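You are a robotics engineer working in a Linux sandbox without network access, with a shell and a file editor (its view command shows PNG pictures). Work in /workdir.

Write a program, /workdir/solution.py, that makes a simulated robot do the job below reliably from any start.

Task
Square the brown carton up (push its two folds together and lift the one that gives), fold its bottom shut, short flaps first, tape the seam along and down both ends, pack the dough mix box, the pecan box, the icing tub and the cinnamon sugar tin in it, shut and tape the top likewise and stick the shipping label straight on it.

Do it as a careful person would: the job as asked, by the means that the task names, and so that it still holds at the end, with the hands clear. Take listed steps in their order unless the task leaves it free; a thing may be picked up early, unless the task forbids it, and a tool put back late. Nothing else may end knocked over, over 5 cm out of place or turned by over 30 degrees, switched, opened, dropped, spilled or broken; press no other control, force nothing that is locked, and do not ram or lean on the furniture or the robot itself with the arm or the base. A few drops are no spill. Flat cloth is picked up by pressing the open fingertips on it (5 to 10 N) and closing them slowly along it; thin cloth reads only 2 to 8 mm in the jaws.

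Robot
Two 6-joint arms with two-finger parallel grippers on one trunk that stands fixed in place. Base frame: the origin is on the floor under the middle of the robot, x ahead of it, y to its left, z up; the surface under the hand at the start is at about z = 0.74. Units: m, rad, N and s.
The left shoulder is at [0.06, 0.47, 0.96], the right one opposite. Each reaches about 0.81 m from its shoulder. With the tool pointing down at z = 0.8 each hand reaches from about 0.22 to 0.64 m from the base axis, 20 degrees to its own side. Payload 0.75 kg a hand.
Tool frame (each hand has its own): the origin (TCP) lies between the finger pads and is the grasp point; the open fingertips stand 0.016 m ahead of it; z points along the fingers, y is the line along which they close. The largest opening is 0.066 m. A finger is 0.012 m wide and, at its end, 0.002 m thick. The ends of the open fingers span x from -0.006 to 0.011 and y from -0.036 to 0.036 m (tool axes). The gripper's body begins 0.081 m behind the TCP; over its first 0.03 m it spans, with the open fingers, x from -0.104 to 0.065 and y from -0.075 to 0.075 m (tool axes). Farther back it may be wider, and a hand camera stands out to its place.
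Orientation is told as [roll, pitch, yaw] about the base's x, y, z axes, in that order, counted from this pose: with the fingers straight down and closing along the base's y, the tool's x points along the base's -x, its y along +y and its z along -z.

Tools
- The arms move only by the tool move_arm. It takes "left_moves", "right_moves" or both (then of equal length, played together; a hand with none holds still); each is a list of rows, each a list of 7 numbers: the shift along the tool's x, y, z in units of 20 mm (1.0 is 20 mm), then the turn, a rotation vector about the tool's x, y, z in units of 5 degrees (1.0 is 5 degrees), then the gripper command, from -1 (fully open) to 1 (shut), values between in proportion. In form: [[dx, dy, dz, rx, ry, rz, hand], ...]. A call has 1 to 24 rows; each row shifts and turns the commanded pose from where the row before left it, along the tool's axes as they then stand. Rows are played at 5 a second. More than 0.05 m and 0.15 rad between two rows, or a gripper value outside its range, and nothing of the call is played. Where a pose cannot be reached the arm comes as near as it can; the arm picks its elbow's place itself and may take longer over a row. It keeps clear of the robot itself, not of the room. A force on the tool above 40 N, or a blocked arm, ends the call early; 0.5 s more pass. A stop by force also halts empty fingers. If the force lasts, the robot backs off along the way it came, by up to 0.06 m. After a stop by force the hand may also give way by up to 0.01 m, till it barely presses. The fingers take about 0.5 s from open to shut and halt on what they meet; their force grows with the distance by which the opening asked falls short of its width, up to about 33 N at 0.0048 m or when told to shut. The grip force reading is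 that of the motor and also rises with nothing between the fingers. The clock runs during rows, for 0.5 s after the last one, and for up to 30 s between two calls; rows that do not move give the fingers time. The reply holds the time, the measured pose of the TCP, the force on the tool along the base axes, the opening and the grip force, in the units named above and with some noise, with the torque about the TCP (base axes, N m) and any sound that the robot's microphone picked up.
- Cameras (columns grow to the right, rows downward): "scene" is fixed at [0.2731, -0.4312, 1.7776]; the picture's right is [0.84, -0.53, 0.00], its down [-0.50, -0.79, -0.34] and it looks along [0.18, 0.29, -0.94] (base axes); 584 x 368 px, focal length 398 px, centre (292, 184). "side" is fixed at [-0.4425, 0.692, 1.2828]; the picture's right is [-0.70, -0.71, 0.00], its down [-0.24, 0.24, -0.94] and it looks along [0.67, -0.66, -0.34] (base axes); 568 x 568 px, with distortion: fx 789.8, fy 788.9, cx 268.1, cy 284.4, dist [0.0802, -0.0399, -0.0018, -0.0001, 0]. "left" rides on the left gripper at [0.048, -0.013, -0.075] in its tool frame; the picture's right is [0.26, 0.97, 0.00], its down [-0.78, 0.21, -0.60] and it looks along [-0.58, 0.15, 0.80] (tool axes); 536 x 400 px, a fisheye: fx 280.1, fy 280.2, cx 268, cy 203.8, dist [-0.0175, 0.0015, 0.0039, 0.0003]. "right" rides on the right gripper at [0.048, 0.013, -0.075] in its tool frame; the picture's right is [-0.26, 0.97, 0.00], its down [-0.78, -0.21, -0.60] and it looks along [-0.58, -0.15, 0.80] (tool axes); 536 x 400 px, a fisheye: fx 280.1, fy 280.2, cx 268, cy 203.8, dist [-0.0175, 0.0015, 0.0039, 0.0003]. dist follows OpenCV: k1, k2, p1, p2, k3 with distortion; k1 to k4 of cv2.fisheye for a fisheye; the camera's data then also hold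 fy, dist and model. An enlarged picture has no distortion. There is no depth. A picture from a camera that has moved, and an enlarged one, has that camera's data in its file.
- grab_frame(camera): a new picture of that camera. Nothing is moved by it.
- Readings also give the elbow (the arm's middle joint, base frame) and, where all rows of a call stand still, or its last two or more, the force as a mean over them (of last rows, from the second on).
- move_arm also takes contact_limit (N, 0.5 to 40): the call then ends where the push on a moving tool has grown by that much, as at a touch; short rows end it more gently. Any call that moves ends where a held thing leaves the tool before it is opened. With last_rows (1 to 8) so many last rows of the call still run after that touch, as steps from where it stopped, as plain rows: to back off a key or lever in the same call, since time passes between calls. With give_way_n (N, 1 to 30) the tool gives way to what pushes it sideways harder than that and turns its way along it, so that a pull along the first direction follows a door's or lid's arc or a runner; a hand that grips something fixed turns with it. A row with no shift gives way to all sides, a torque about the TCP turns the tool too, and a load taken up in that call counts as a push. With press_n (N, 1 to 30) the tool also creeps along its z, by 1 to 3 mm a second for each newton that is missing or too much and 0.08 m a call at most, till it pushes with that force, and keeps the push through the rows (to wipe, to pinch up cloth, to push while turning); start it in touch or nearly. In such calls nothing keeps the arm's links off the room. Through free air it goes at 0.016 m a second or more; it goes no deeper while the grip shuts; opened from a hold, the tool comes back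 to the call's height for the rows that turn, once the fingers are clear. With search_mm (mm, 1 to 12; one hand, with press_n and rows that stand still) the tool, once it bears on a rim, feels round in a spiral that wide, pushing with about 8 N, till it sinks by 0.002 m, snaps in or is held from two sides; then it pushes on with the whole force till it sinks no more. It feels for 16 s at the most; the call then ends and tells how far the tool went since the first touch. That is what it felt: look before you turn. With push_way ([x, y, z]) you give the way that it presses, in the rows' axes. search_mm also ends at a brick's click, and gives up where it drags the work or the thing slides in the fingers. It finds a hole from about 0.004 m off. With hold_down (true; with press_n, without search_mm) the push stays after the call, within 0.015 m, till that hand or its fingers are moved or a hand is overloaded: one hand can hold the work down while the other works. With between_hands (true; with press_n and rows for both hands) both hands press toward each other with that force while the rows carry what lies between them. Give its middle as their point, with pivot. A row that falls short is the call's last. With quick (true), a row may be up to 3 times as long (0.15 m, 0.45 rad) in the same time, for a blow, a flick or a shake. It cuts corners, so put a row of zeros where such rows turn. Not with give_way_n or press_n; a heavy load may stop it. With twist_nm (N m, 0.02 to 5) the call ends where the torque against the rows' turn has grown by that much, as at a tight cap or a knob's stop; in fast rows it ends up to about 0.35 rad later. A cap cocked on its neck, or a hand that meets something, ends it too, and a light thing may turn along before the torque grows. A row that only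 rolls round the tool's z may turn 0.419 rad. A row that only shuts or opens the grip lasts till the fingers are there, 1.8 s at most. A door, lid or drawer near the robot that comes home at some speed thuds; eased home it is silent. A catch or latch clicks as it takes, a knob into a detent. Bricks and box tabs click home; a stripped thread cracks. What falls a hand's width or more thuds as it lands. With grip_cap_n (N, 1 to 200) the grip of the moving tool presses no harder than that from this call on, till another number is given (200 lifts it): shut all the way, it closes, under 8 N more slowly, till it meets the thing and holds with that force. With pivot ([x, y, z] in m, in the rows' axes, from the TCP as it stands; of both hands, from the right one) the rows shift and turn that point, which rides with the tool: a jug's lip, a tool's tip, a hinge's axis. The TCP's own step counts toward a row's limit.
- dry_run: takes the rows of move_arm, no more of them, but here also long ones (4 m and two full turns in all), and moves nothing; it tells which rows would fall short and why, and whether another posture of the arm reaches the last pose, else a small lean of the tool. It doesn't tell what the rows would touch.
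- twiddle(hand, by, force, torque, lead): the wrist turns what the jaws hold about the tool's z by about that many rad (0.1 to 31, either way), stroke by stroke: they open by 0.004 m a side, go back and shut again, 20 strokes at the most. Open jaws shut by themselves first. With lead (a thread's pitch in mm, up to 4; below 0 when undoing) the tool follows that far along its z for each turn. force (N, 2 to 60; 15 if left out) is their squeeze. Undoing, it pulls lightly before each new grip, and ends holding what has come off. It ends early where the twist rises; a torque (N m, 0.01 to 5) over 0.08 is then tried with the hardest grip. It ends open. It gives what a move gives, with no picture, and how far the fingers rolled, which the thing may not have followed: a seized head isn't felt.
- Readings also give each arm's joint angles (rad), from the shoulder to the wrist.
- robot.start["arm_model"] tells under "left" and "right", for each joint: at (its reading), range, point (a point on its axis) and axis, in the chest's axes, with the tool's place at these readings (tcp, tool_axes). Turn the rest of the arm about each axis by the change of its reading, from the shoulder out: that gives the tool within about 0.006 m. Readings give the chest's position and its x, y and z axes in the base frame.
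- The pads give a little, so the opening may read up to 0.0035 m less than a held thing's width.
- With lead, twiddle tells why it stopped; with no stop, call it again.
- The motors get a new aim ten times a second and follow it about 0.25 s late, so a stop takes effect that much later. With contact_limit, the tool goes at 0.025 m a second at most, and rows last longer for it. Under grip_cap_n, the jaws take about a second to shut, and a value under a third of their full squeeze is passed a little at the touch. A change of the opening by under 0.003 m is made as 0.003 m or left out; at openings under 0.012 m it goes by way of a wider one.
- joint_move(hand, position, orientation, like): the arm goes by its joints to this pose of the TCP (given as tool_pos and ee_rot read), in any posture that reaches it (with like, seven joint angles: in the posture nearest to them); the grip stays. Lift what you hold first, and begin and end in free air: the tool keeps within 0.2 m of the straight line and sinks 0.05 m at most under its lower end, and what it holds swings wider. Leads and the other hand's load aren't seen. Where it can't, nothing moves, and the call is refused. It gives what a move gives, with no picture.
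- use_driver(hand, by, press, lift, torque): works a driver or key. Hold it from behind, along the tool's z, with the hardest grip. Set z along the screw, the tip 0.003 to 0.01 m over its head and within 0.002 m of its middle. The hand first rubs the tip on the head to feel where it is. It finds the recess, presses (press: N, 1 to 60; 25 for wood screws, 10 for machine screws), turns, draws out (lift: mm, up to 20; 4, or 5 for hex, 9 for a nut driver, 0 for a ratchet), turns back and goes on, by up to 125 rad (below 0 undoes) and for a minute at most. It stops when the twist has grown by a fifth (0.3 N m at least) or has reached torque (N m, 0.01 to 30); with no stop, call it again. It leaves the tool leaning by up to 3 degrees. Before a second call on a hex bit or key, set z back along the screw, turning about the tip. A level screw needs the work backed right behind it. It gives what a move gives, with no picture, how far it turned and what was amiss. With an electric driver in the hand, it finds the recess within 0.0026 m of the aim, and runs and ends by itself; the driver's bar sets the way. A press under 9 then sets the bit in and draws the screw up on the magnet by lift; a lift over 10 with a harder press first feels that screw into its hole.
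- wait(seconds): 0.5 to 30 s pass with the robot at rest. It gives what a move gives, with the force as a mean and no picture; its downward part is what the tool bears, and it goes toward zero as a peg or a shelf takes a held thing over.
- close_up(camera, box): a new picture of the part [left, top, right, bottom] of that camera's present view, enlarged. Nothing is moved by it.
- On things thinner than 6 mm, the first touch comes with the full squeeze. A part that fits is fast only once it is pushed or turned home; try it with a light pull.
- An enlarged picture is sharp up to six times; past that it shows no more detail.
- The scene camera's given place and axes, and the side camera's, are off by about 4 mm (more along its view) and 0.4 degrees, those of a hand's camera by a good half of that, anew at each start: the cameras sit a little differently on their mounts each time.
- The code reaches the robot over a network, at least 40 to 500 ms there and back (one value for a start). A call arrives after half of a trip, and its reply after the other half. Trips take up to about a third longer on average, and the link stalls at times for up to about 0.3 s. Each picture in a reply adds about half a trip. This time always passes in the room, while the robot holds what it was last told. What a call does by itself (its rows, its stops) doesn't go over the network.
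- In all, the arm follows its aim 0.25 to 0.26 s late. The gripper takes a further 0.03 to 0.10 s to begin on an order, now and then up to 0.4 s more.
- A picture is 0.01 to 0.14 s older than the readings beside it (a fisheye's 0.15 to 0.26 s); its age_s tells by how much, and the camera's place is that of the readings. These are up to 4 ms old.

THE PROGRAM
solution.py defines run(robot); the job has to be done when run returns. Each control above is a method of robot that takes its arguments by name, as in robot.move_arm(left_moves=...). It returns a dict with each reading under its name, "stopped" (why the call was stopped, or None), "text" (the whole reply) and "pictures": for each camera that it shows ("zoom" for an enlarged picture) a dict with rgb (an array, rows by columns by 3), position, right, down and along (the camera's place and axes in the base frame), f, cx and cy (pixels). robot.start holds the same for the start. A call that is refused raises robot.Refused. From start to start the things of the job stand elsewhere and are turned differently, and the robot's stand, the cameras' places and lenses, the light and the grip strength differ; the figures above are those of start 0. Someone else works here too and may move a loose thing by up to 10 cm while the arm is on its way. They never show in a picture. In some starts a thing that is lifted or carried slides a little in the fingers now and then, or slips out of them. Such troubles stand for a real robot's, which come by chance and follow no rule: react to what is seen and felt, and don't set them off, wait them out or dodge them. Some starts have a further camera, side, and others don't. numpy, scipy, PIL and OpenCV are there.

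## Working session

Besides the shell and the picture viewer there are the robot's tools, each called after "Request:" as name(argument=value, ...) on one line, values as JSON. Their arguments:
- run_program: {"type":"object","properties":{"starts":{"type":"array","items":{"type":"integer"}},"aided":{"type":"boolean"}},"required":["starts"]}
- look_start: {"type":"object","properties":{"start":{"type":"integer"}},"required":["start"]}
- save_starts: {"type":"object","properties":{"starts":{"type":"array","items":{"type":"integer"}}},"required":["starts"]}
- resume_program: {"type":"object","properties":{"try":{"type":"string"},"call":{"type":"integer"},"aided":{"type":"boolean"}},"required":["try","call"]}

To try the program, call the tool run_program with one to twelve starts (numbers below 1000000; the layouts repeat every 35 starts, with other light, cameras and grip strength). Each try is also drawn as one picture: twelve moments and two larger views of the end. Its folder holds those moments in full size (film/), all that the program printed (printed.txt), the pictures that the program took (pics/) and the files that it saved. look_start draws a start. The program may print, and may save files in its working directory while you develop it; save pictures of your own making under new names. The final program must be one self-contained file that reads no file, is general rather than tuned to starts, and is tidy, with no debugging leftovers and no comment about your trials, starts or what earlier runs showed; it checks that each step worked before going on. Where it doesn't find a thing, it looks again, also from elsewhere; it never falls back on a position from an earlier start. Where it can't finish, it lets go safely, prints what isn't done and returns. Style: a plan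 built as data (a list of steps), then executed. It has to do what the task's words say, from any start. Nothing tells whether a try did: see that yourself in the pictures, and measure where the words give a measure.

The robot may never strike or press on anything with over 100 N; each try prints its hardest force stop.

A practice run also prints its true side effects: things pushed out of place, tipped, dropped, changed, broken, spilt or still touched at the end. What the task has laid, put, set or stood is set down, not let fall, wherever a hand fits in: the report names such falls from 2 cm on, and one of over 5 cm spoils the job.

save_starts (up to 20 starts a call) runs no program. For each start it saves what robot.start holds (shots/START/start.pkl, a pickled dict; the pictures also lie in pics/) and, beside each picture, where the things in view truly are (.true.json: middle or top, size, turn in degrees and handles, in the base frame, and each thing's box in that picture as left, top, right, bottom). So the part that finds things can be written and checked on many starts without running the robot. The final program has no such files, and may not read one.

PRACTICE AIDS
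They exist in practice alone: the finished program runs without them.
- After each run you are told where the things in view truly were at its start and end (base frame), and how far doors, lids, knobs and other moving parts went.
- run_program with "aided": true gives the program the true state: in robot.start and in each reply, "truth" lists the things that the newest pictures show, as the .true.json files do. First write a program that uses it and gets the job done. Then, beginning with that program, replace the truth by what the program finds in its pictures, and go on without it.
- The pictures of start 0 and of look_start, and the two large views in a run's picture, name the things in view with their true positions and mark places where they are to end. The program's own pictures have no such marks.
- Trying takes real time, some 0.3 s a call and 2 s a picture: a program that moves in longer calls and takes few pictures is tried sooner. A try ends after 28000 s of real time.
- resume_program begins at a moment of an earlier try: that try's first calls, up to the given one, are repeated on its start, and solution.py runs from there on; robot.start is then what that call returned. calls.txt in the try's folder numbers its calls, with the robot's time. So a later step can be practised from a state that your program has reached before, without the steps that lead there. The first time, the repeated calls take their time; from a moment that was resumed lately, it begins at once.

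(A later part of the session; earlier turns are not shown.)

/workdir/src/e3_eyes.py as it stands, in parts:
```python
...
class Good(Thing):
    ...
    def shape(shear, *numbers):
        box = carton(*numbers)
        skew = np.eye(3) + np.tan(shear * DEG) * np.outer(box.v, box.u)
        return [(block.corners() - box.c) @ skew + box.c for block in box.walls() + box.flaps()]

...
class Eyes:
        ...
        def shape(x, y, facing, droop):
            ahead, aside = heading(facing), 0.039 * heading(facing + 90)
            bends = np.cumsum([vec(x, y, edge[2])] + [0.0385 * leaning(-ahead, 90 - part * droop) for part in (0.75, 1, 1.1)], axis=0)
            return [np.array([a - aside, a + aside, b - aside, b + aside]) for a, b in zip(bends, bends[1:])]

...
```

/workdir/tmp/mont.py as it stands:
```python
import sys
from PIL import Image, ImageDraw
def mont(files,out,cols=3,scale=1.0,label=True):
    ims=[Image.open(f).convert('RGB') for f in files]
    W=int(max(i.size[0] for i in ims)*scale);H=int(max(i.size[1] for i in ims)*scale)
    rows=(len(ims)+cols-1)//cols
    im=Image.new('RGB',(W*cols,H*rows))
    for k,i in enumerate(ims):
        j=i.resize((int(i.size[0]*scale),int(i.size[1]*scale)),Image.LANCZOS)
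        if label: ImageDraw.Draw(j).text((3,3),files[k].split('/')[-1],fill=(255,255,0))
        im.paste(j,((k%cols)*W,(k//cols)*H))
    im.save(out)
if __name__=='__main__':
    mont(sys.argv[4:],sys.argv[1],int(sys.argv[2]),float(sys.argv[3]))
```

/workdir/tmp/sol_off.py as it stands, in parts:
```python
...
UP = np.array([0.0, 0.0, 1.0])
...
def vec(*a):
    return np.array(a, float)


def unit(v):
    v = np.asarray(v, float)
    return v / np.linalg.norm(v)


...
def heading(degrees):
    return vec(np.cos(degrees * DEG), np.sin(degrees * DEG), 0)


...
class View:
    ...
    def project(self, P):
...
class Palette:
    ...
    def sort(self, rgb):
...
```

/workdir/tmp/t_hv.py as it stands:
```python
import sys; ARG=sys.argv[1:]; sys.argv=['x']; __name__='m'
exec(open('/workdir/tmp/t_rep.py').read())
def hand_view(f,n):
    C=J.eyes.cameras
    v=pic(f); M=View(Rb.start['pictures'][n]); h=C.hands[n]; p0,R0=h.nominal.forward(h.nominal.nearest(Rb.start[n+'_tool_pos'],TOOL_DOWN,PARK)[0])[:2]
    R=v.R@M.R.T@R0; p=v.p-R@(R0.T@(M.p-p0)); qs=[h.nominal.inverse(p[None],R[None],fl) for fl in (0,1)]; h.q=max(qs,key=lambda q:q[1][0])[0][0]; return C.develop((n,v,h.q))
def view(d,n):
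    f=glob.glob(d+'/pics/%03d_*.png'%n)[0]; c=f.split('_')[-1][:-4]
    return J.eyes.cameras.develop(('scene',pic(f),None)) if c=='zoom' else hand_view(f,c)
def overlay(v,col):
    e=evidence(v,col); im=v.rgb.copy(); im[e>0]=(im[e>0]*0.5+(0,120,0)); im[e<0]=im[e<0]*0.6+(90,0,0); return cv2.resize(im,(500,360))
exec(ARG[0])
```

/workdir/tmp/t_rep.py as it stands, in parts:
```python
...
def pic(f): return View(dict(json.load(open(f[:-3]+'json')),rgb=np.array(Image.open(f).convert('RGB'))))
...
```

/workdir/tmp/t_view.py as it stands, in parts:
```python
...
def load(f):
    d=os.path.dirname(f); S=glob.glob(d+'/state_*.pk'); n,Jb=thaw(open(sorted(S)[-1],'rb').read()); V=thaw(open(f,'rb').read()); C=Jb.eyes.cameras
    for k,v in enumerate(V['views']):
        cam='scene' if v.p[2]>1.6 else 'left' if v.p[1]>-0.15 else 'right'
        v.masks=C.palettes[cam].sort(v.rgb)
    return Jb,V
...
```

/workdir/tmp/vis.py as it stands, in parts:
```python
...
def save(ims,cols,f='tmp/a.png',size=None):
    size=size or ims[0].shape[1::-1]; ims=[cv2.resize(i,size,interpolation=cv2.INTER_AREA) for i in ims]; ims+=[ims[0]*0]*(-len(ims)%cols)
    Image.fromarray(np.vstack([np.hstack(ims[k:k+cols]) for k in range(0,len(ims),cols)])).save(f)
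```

View /workdir/tmp/b.png

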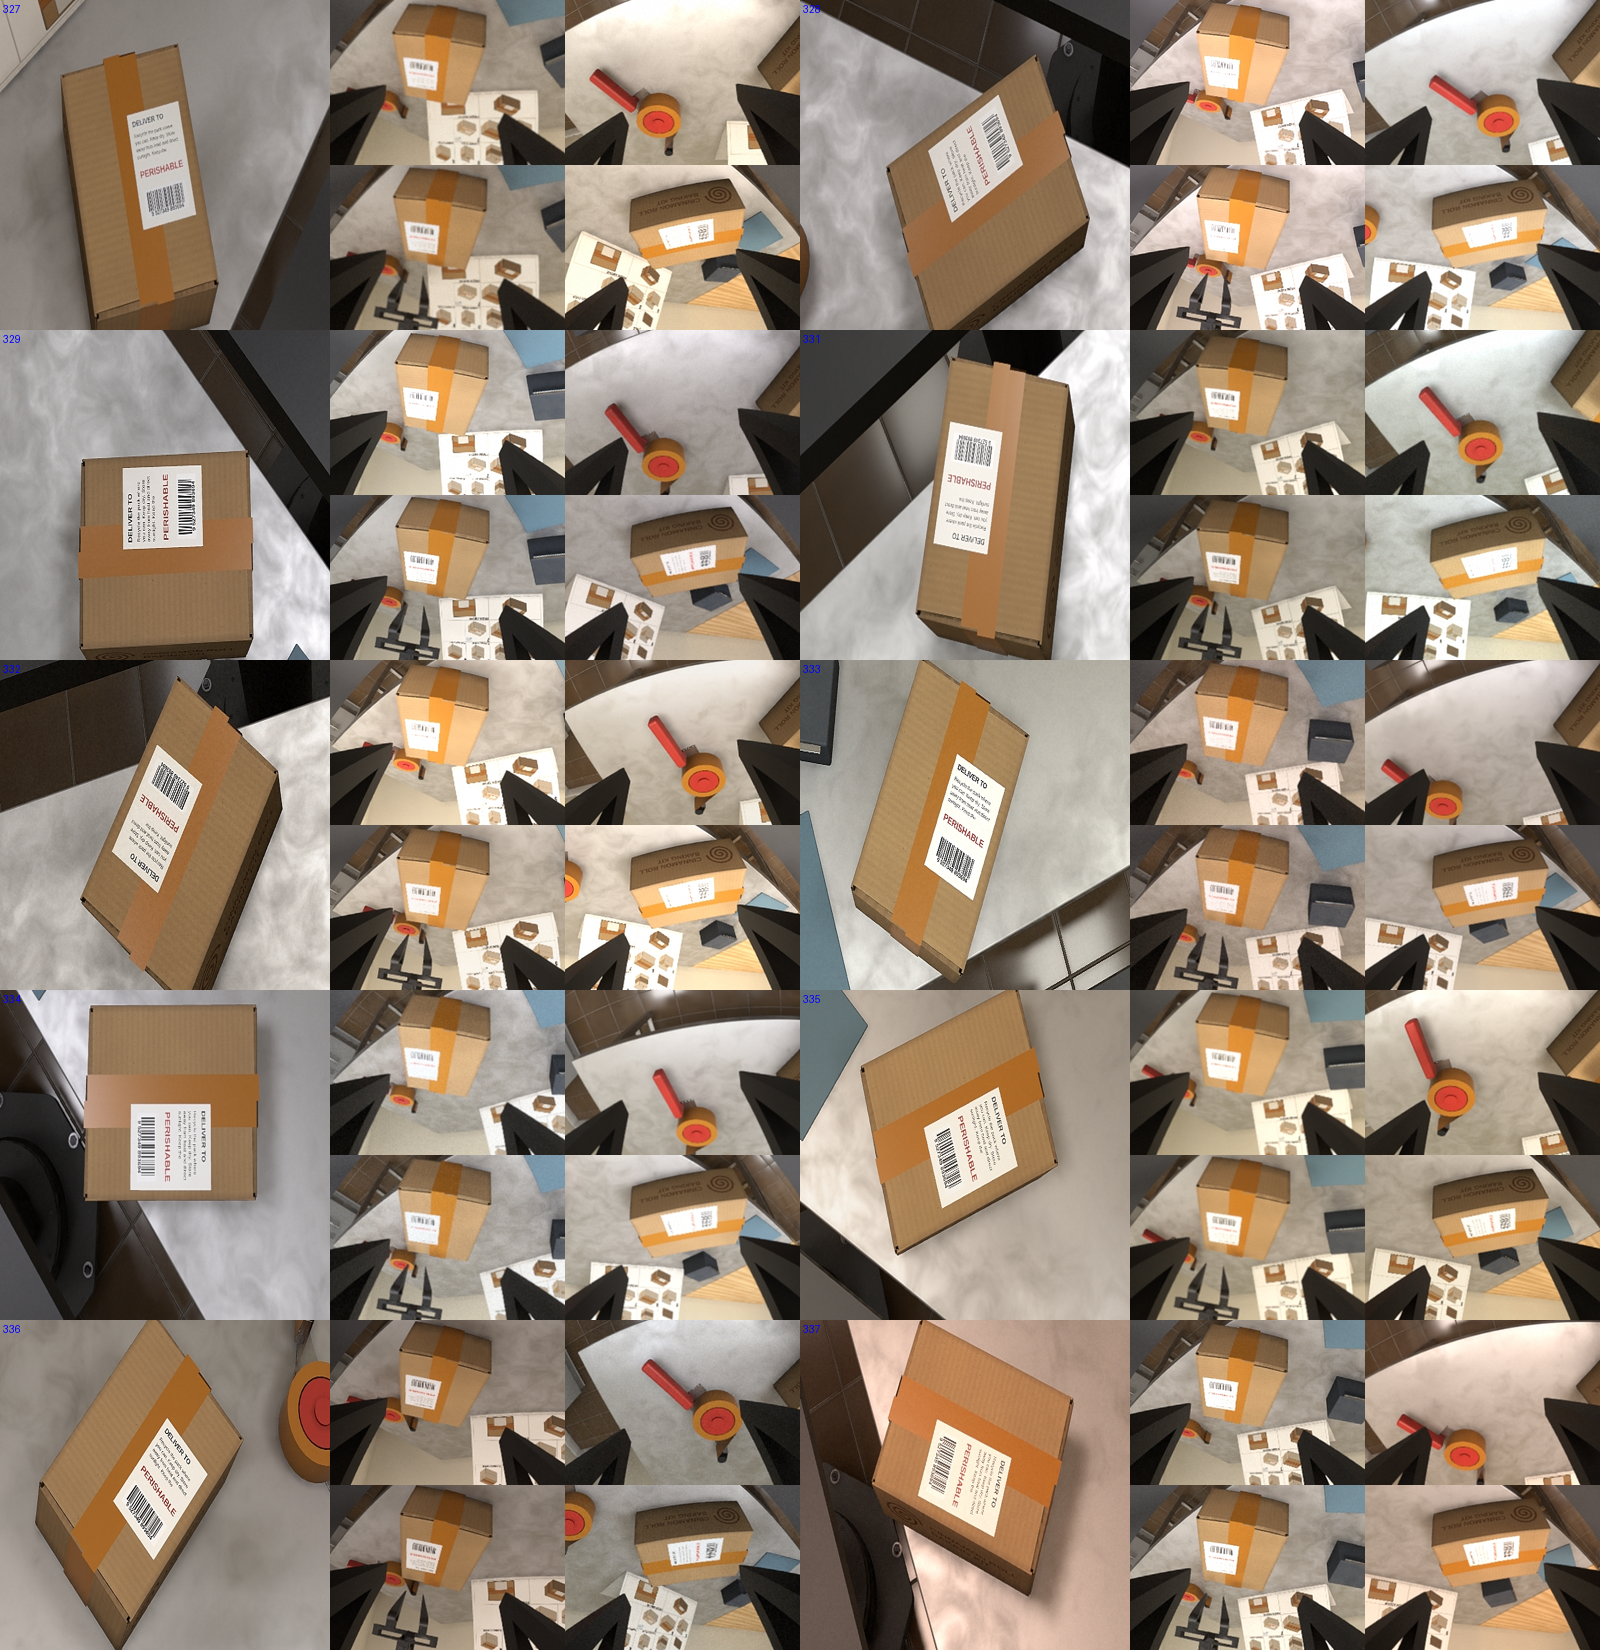

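View /workdir/tmp/a.png

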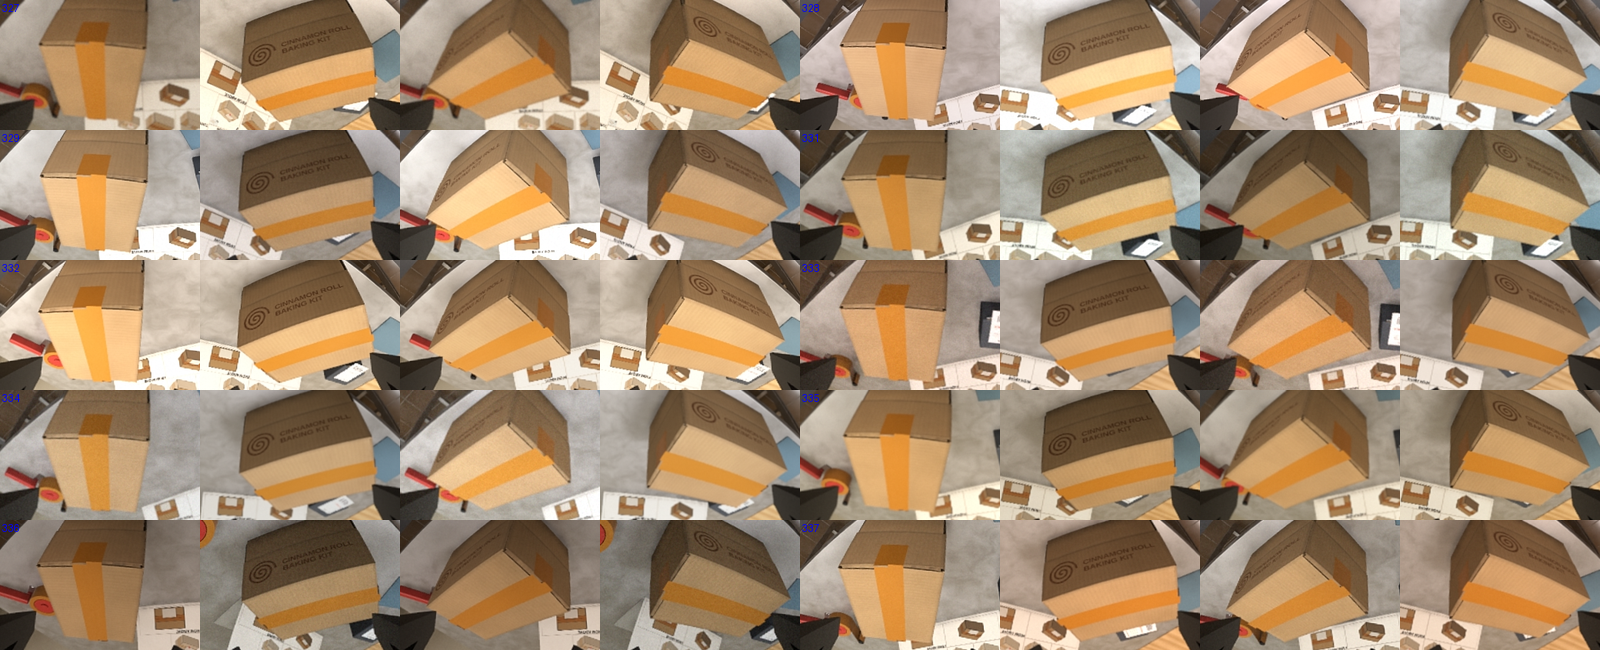

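```bash
cd /workdir; p=runs/138_start330/pics; python3 tmp/mont.py tmp/a.png 4 0.75 $p/997_left.png $p/998_zoom.png $p/1008_zoom.png $p/1010_right.png $p/1012_zoom.png $p/1015_zoom.png $p/1024_zoom.png $p/1029_left.png $p/1032_right.png $p/1037_zoom.png $p/1039_left.png $p/1079_zoom.png
grep -n "" runs/138_start330/calls.txt | sed -n '935,1010p' | awk '{printf "%s %s %s | ", $1,$2,$4}' | sed 's/[0-9]*://g'; echo; for n in 997_left 998_zoom 1008_zoom 1010_right 1012_zoom 1015_zoom 1024_zoom 1029_left; do python3 -c "
import json;d=json.load(open('$p/$n.json'));print('$n',d.get('position'),d.get('t'))"; done
echo; sed -n '225,275p' runs/138_start326/calls.txt | awk '{printf "%s %s %s | ", $1,$2,$4}'; p=runs/138_start326/pics; python3 tmp/mont.py tmp/b.png 4 0.75 $p/221_zoom.png $p/226_left.png $p/229_right.png $p/235_zoom.png $p/237_right.png $p/282_zoom.png runs/138_start326/film/09*.png runs/138_start326/film/08*.png
```

```text
935 1474.0 joint_move | 936 1477.3 move_arm | 937 1478.7 move_arm | 938 1480.3 move_arm | 939 1486.0 move_arm | 940 1488.6 move_arm | 941 1490.2 joint_move | 942 1491.5 joint_move | 943 1491.8 close_up | 944 1493.4 wait | 945 1493.7 grab_frame | 946 1495.9 move_arm | 947 1496.2 close_up | 948 1497.9 move_arm | 949 1499.0 move_arm | 950 1499.3 close_up | 951 1504.2 move_arm | 952 1505.6 move_arm | 953 1509.1 move_arm | 954 1510.5 move_arm | 955 1512.1 joint_move | 956 1513.7 joint_move | 957 1515.3 joint_move | 958 1516.3 joint_move | 959 1516.7 close_up | 960 1518.5 move_arm | 961 1520.3 joint_move | 962 1522.1 joint_move | 963 1523.4 wait | 964 1523.8 grab_frame | 965 1525.7 joint_move | 966 1527.0 wait | 967 1527.4 grab_frame | 968 1529.3 move_arm | 969 1530.9 joint_move | 970 1532.4 joint_move | 971 1534.0 joint_move | 972 1534.3 close_up | 973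 1535.8 wait | 974 1536.2 grab_frame | 975 1538.9 move_arm | 976 1539.9 move_arm | 977 1541.1 move_arm | 978 1542.1 move_arm | 979 1543.2 move_arm | 980 1544.2 move_arm | 981 1545.3 move_arm | 982 1546.3 move_arm | 983 1547.3 move_arm | 984 1549.6 move_arm | 985 1551.0 move_arm | 986 1552.7 move_arm | 987 1553.7 move_arm | 988 1554.7 move_arm | 989 1555.8 move_arm | 990 1556.8 move_arm | 991 1557.8 move_arm | 992 1558.9 move_arm | 993 1559.9 move_arm | 994 1561.2 move_arm | 995 1563.4 move_arm | 996 1564.8 move_arm | 997 1566.5 move_arm | 998 1567.6 move_arm | 999 1568.6 move_arm | 1000 1569.7 move_arm | 1001 1570.7 move_arm | 1002 1571.7 move_arm | 1003 1572.8 move_arm | 1004 1573.8 move_arm | 1005 1574.8 move_arm | 1006 1577.1 move_arm | 1007 1578.5 move_arm | 1008 1580.0 move_arm | 1009 1581.8 joint_move | 1010 1583.6 joint_move | 
997_left [0.3524, 0.0963, 0.9596] None
998_zoom [0.0209, -0.276, 2.109] None
1008_zoom [0.0209, -0.276, 2.109] None
1010_right [0.2116, -0.4581, 1.1105] None
1012_zoom [0.0209, -0.276, 2.109] None
1015_zoom [0.0209, -0.276, 2.109] None
1024_zoom [0.0209, -0.276, 2.109] None
1029_left [0.1516, 0.0852, 1.1118] None

225 286.7 move_arm | 226 287.5 move_arm | 227 288.4 move_arm | 228 289.2 move_arm | 229 291.6 move_arm | 230 294.3 move_arm | 231 296.5 move_arm | 232 299.0 move_arm | 233 301.0 move_arm | 234 302.8 move_arm | 235 305.1 move_arm | 236 307.4 move_arm | 237 309.1 move_arm | 238 310.1 move_arm | 239 312.7 move_arm | 240 315.4 move_arm | 241 316.8 joint_move | 242 318.1 joint_move | 243 319.5 joint_move | 244 320.7 joint_move | 245 321.9 joint_move | 246 322.0 close_up | 247 323.7 joint_move | 248 325.3 joint_move | 249 326.4 wait | 250 326.5 grab_frame | 251 328.2 joint_move | 252 329.3 wait | 253 329.4 grab_frame | 254 339.0 move_arm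 | 255 341.7 move_arm | 256 344.1 move_arm | 257 345.7 joint_move | 258 347.2 joint_move | 259 348.8 joint_move | 260 348.9 close_up | 261 350.5 joint_move | 262 352.0 joint_move | 263 353.1 wait | 264 353.2 grab_frame | 265 354.8 joint_move | 266 355.9 wait | 267 356.0 grab_frame | 268 364.7 move_arm | 269 367.1 move_arm | 270 369.6 move_arm | 271 371.1 joint_move | 272 372.6 joint_move | 273 373.9 joint_move | 274 374.1 close_up | 275 375.7 joint_move | 
```

View /workdir/tmp/a.png

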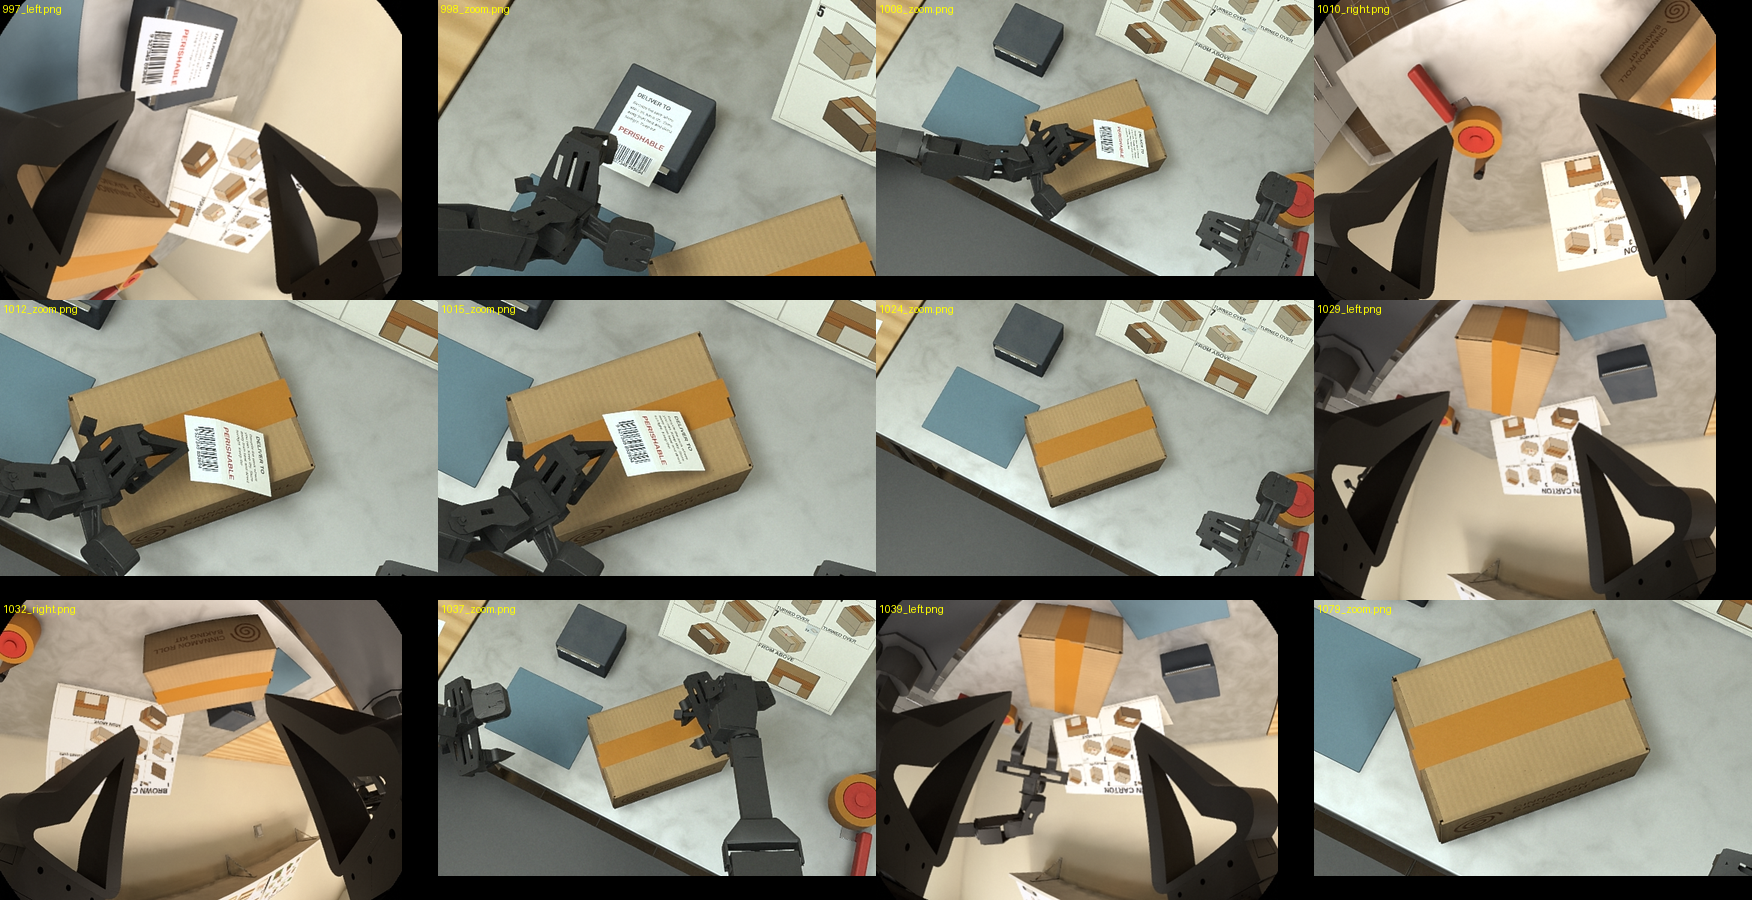

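View /workdir/tmp/b.png

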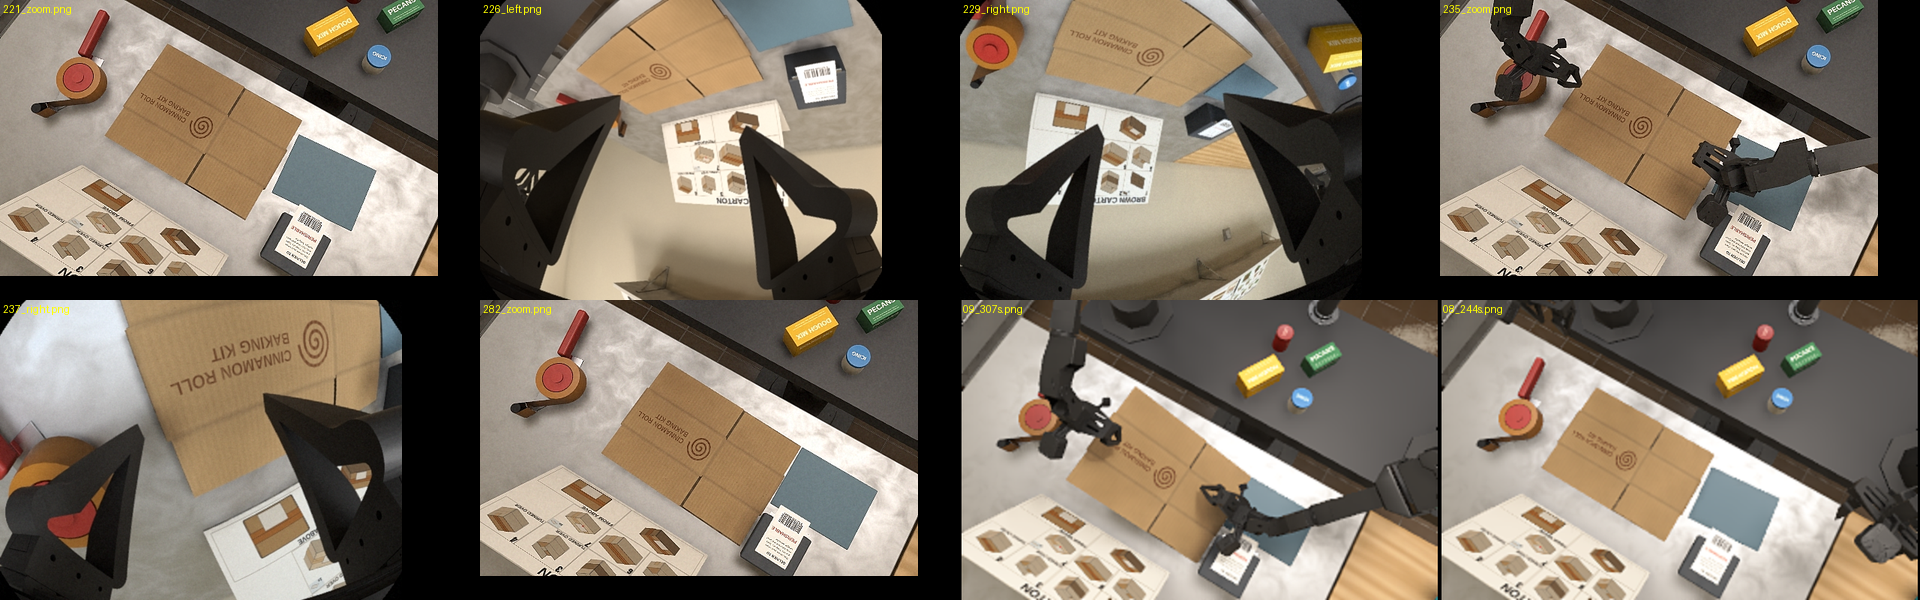

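```bash
cd /workdir; python3 - <<'E'
from PIL import Image,ImageDraw
import glob,json,numpy as np
ss=[327,328,329,331,332,333,334,335,336,337]
W=Image.new('RGB',(1600,4*230))
E=Image.new('RGB',(1800,4*300))
ends={327:(0.486,-0.267),328:(0.479,-0.271),329:(0.486,-0.265),331:(0.467,-0.265),332:(0.481,-0.268),333:(0.487,-0.263),334:(0.51,-0.259),335:(0.474,-0.261),336:(0.48,-0.262),337:(0.478,-0.251)}
for k,s in enumerate(ss):
    d='runs/138_start%d'%s
    fs=sorted(glob.glob(d+'/pics/*.png'),key=lambda f:int(f.split('/')[-1].split('_')[0]))
    ns=[(int(f.split('/')[-1].split('_')[0]),f.split('_')[-1][:-4],f) for f in fs]
    pos=lambda f:np.array(json.load(open(f[:-3]+'json'))['position'])
    last=max(j for j,x in enumerate(ns) if x[1]=='right' and pos(x[2])[0]<0.1 and abs(pos(x[2])[1])<0.2)
    z=[x for x in ns[last+2:] if x[1]=='zoom'][1]
    im=Image.open(z[2]).convert('RGB'); w,h=im.size
    W.paste(im.crop((w//2-130,h//2-130,w//2+130,h//2+130)).resize((320,320)).crop((0,0,320,320)),(320*(k%5),330*(k//5)))
    ImageDraw.Draw(W).text((320*(k%5)+3,330*(k//5)+3),str(s),fill=(0,0,255))
    f=Image.open(d+'/film.png').convert('RGB')
    E.paste(f.crop((0,600,1280,1000)).resize((900,281)),(900*(k%2),240*(k//2)))
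    print(s,pos(ns[-1][2]).round(2))
W.crop((0,0,1600,660)).save('tmp/a.png'); E.save('tmp/b.png')
E
```

```text
327 [0.12 0.31 2.12]
328 [ 0.62 -0.04  1.8 ]
329 [0.55 0.   1.88]
331 [ 0.73 -0.18  1.83]
332 [ 0.68 -0.05  1.78]
333 [ 0.22 -0.04  1.84]
334 [ 0.39 -0.22  1.78]
335 [ 0.22 -0.17  1.77]
336 [-0.07  0.09  2.11]
337 [ 0.3  -0.44  1.76]
```

View /workdir/tmp/a.png

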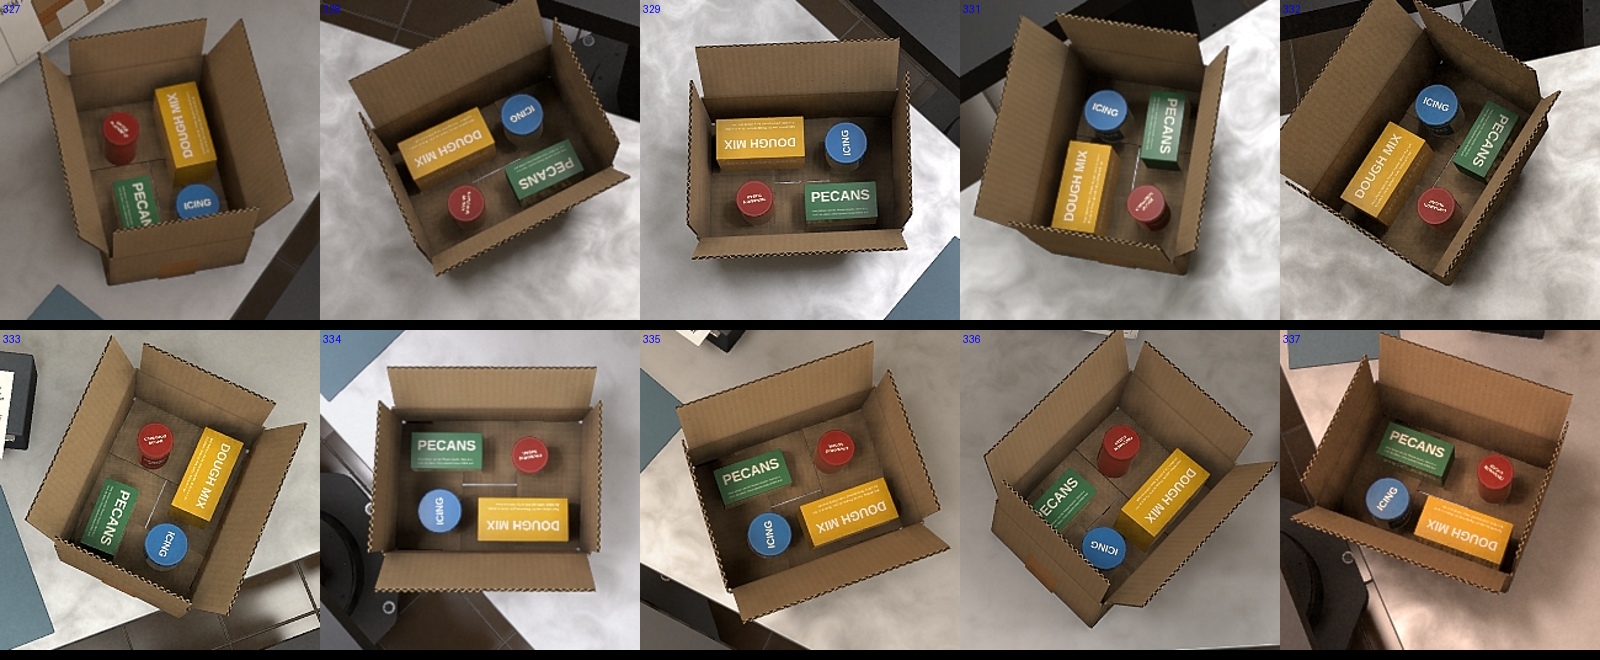

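View /workdir/tmp/b.png

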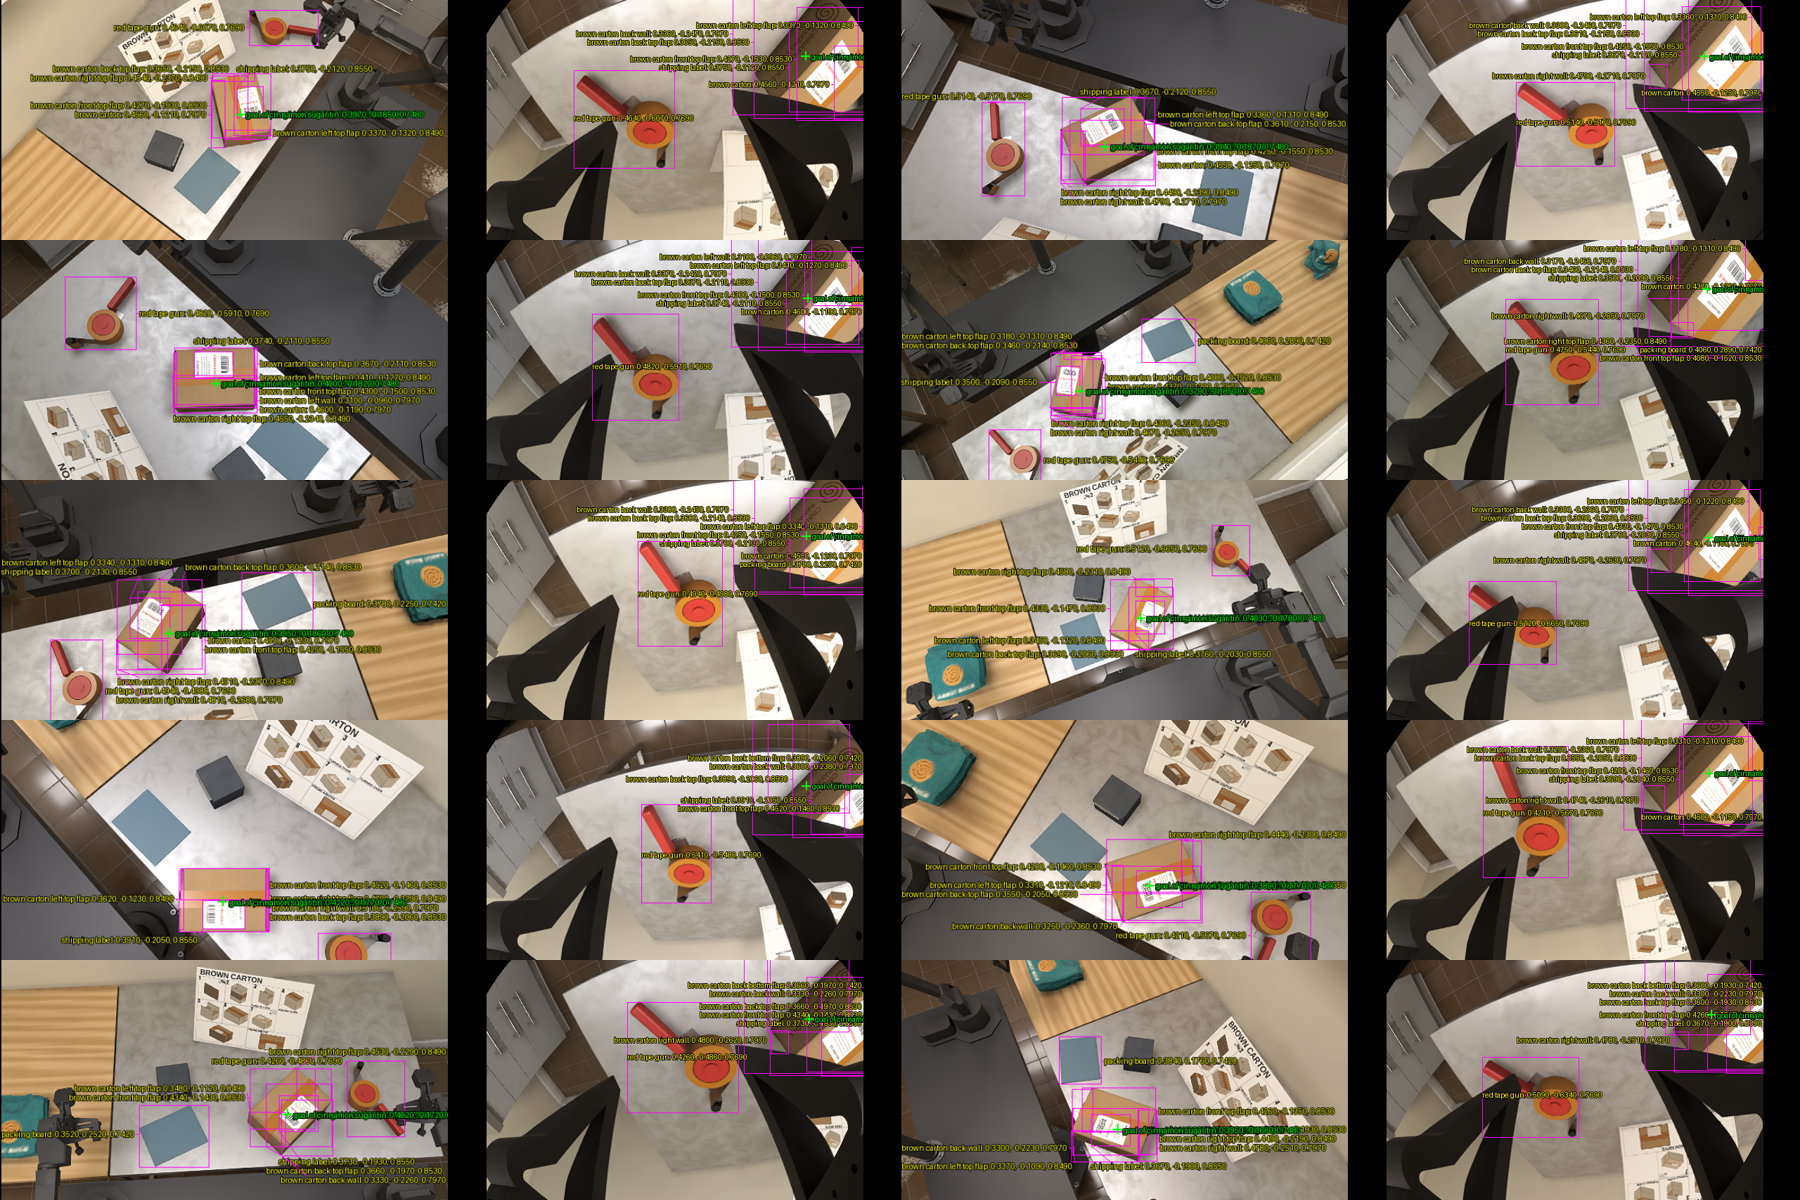

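```bash
cd /workdir; cat > tmp/q6.txt <<'E'
from PIL import ImageDraw
ends={327:(0.486,-0.267,-42),328:(0.479,-0.271,-44),329:(0.486,-0.265,-44),331:(0.467,-0.265,-42),332:(0.481,-0.268,-44),333:(0.487,-0.263,-45),334:(0.51,-0.259,-43),335:(0.474,-0.261,-45),336:(0.48,-0.262,-49),337:(0.478,-0.251,-45)}
W=Image.new('RGB',(1500,4*220))
for k,(s,(x,y,a)) in enumerate(ends.items()):
    d='/workdir/runs/138_start%d'%s; c=vec(x,y,0.797); n=heading(a); t=heading(a+90)
    fs=sorted(glob.glob(d+'/pics/*.png'),key=lambda f:int(f.split('/')[-1].split('_')[0]))[-17:]
    g=c+np.linspace(-0.15,0.15,300)[None,:,None]*t+np.linspace(0.11,-0.11,220)[:,None,None]*UP
    best=[]
    for f in fs:
        v=pic(f); uv=v.project(c); h,w=v.rgb.shape[:2]
        if 0<uv[0]<w and 0<uv[1]<h: best.append((unit(v.p-c)@n,f,v))
    best.sort(key=lambda e:-e[0]); best=[best[0]]+[b for b in best[1:] if b[1].split('_')[-1]!=best[0][1].split('_')[-1]][:1]
    print(s,[(round(b[0],2),b[1].split('/')[-1]) for b in best])
    for j,b in enumerate(best):
        im=cv2.remap(b[2].rgb,b[2].project(g).astype(np.float32),None,cv2.INTER_CUBIC); im=(255*(im/255.)**0.6).astype(np.uint8)
        W.paste(Image.fromarray(im),(300*(k%5),440*(k//5)+220*j))
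    ImageDraw.Draw(W).text((300*(k%5)+3,440*(k//5)+3),str(s),fill=(0,0,255))
W.save('/workdir/tmp/a.png')
E
python3 tmp/t_hv.py "$(cat tmp/q6.txt)"
```

```text
327 [(np.float64(-0.17), '1052_right.png'), (np.float64(-0.44), '1021_zoom.png')]
328 [(np.float64(-0.06), '885_zoom.png'), (np.float64(-0.14), '1013_right.png')]
329 [(np.float64(-0.13), '893_zoom.png'), (np.float64(-0.14), '1025_right.png')]
331 [(np.float64(0.13), '1041_zoom.png'), (np.float64(-0.13), '1070_right.png')]
332 [(np.float64(-0.0), '837_zoom.png'), (np.float64(-0.14), '973_right.png')]
333 [(np.float64(-0.12), '1076_right.png'), (np.float64(-0.32), '945_zoom.png')]
334 [(np.float64(0.61), '1079_right.png'), (np.float64(-0.12), '1080_zoom.png')]
335 [(np.float64(-0.1), '1081_right.png'), (np.float64(-0.24), '949_zoom.png')]
336 [(np.float64(-0.06), '966_right.png'), (np.float64(-0.43), '831_zoom.png')]
337 [(np.float64(0.01), '876_zoom.png'), (np.float64(-0.09), '1009_right.png')]
```

View /workdir/tmp/a.png

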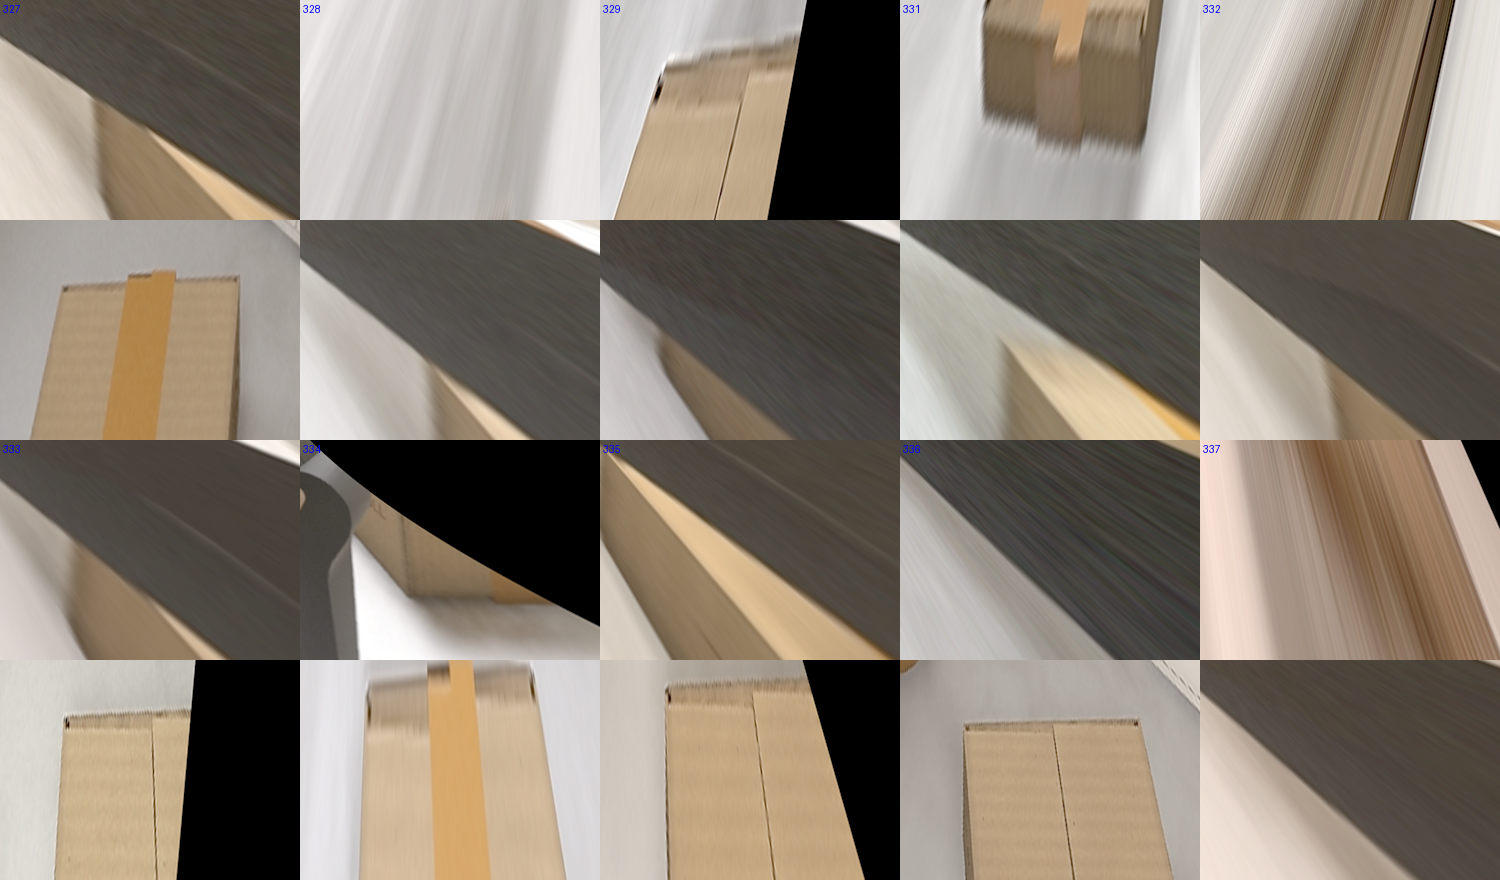

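```bash
cd /workdir; cmp solution.py runs/138_start337/solution.py && cmp solution.py tmp/final_v4.py && echo same; grep -n "#" solution.py | cut -c1-170; grep -nE "open\(|pickle|truth|\.save|imwrite|\b(see|log|tell|keep|failed)\(|print\(|^import|^from" solution.py | cut -c1-170; head -12 solution.py | cut -c1-170
```

```text
same
787:# The limits of each colour's hue and depth, and how much bright light washes it out.
1160:# The angle opened, the left hand's lean, the part of the carton's shift that is done, the push and the right hand's press.
1163:# Where along a fold a hand may push the flat carton, and how it leans and turns.
1168:GUN_SWAY = 0.0003  # How far the roller gives way sideways for each newton that it is pressed down with.
1:import contextlib
2:import copy
3:import itertools
5:import numpy as np
6:import cv2
7:from scipy.spatial.transform import Rotation
8:from scipy.spatial.distance import cdist
809:        logs = np.log(rgb + 8.0)
1133:            logs = np.log(cv2.GaussianBlur(view.rgb.astype(np.float32), (0, 0), 0.7) + 8)
1236:                print('Setback: %s.' % error)
2130:            print('Could not %s: %s.' % (name, mishap))
2131:            print('Not done: %s.' % '; '.join(stage[0] for stage in PLAN[k:-1] or PLAN[k:]))
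2133:    print('The carton is packed, taped and labelled.')
import contextlib
import copy
import itertools

import numpy as np
import cv2
from scipy.spatial.transform import Rotation
from scipy.spatial.distance import cdist

DEG = np.pi / 180
UP = np.array([0.0, 0.0, 1.0])
JOINTS = [0, 1, 3, 4, 5, 6]
```

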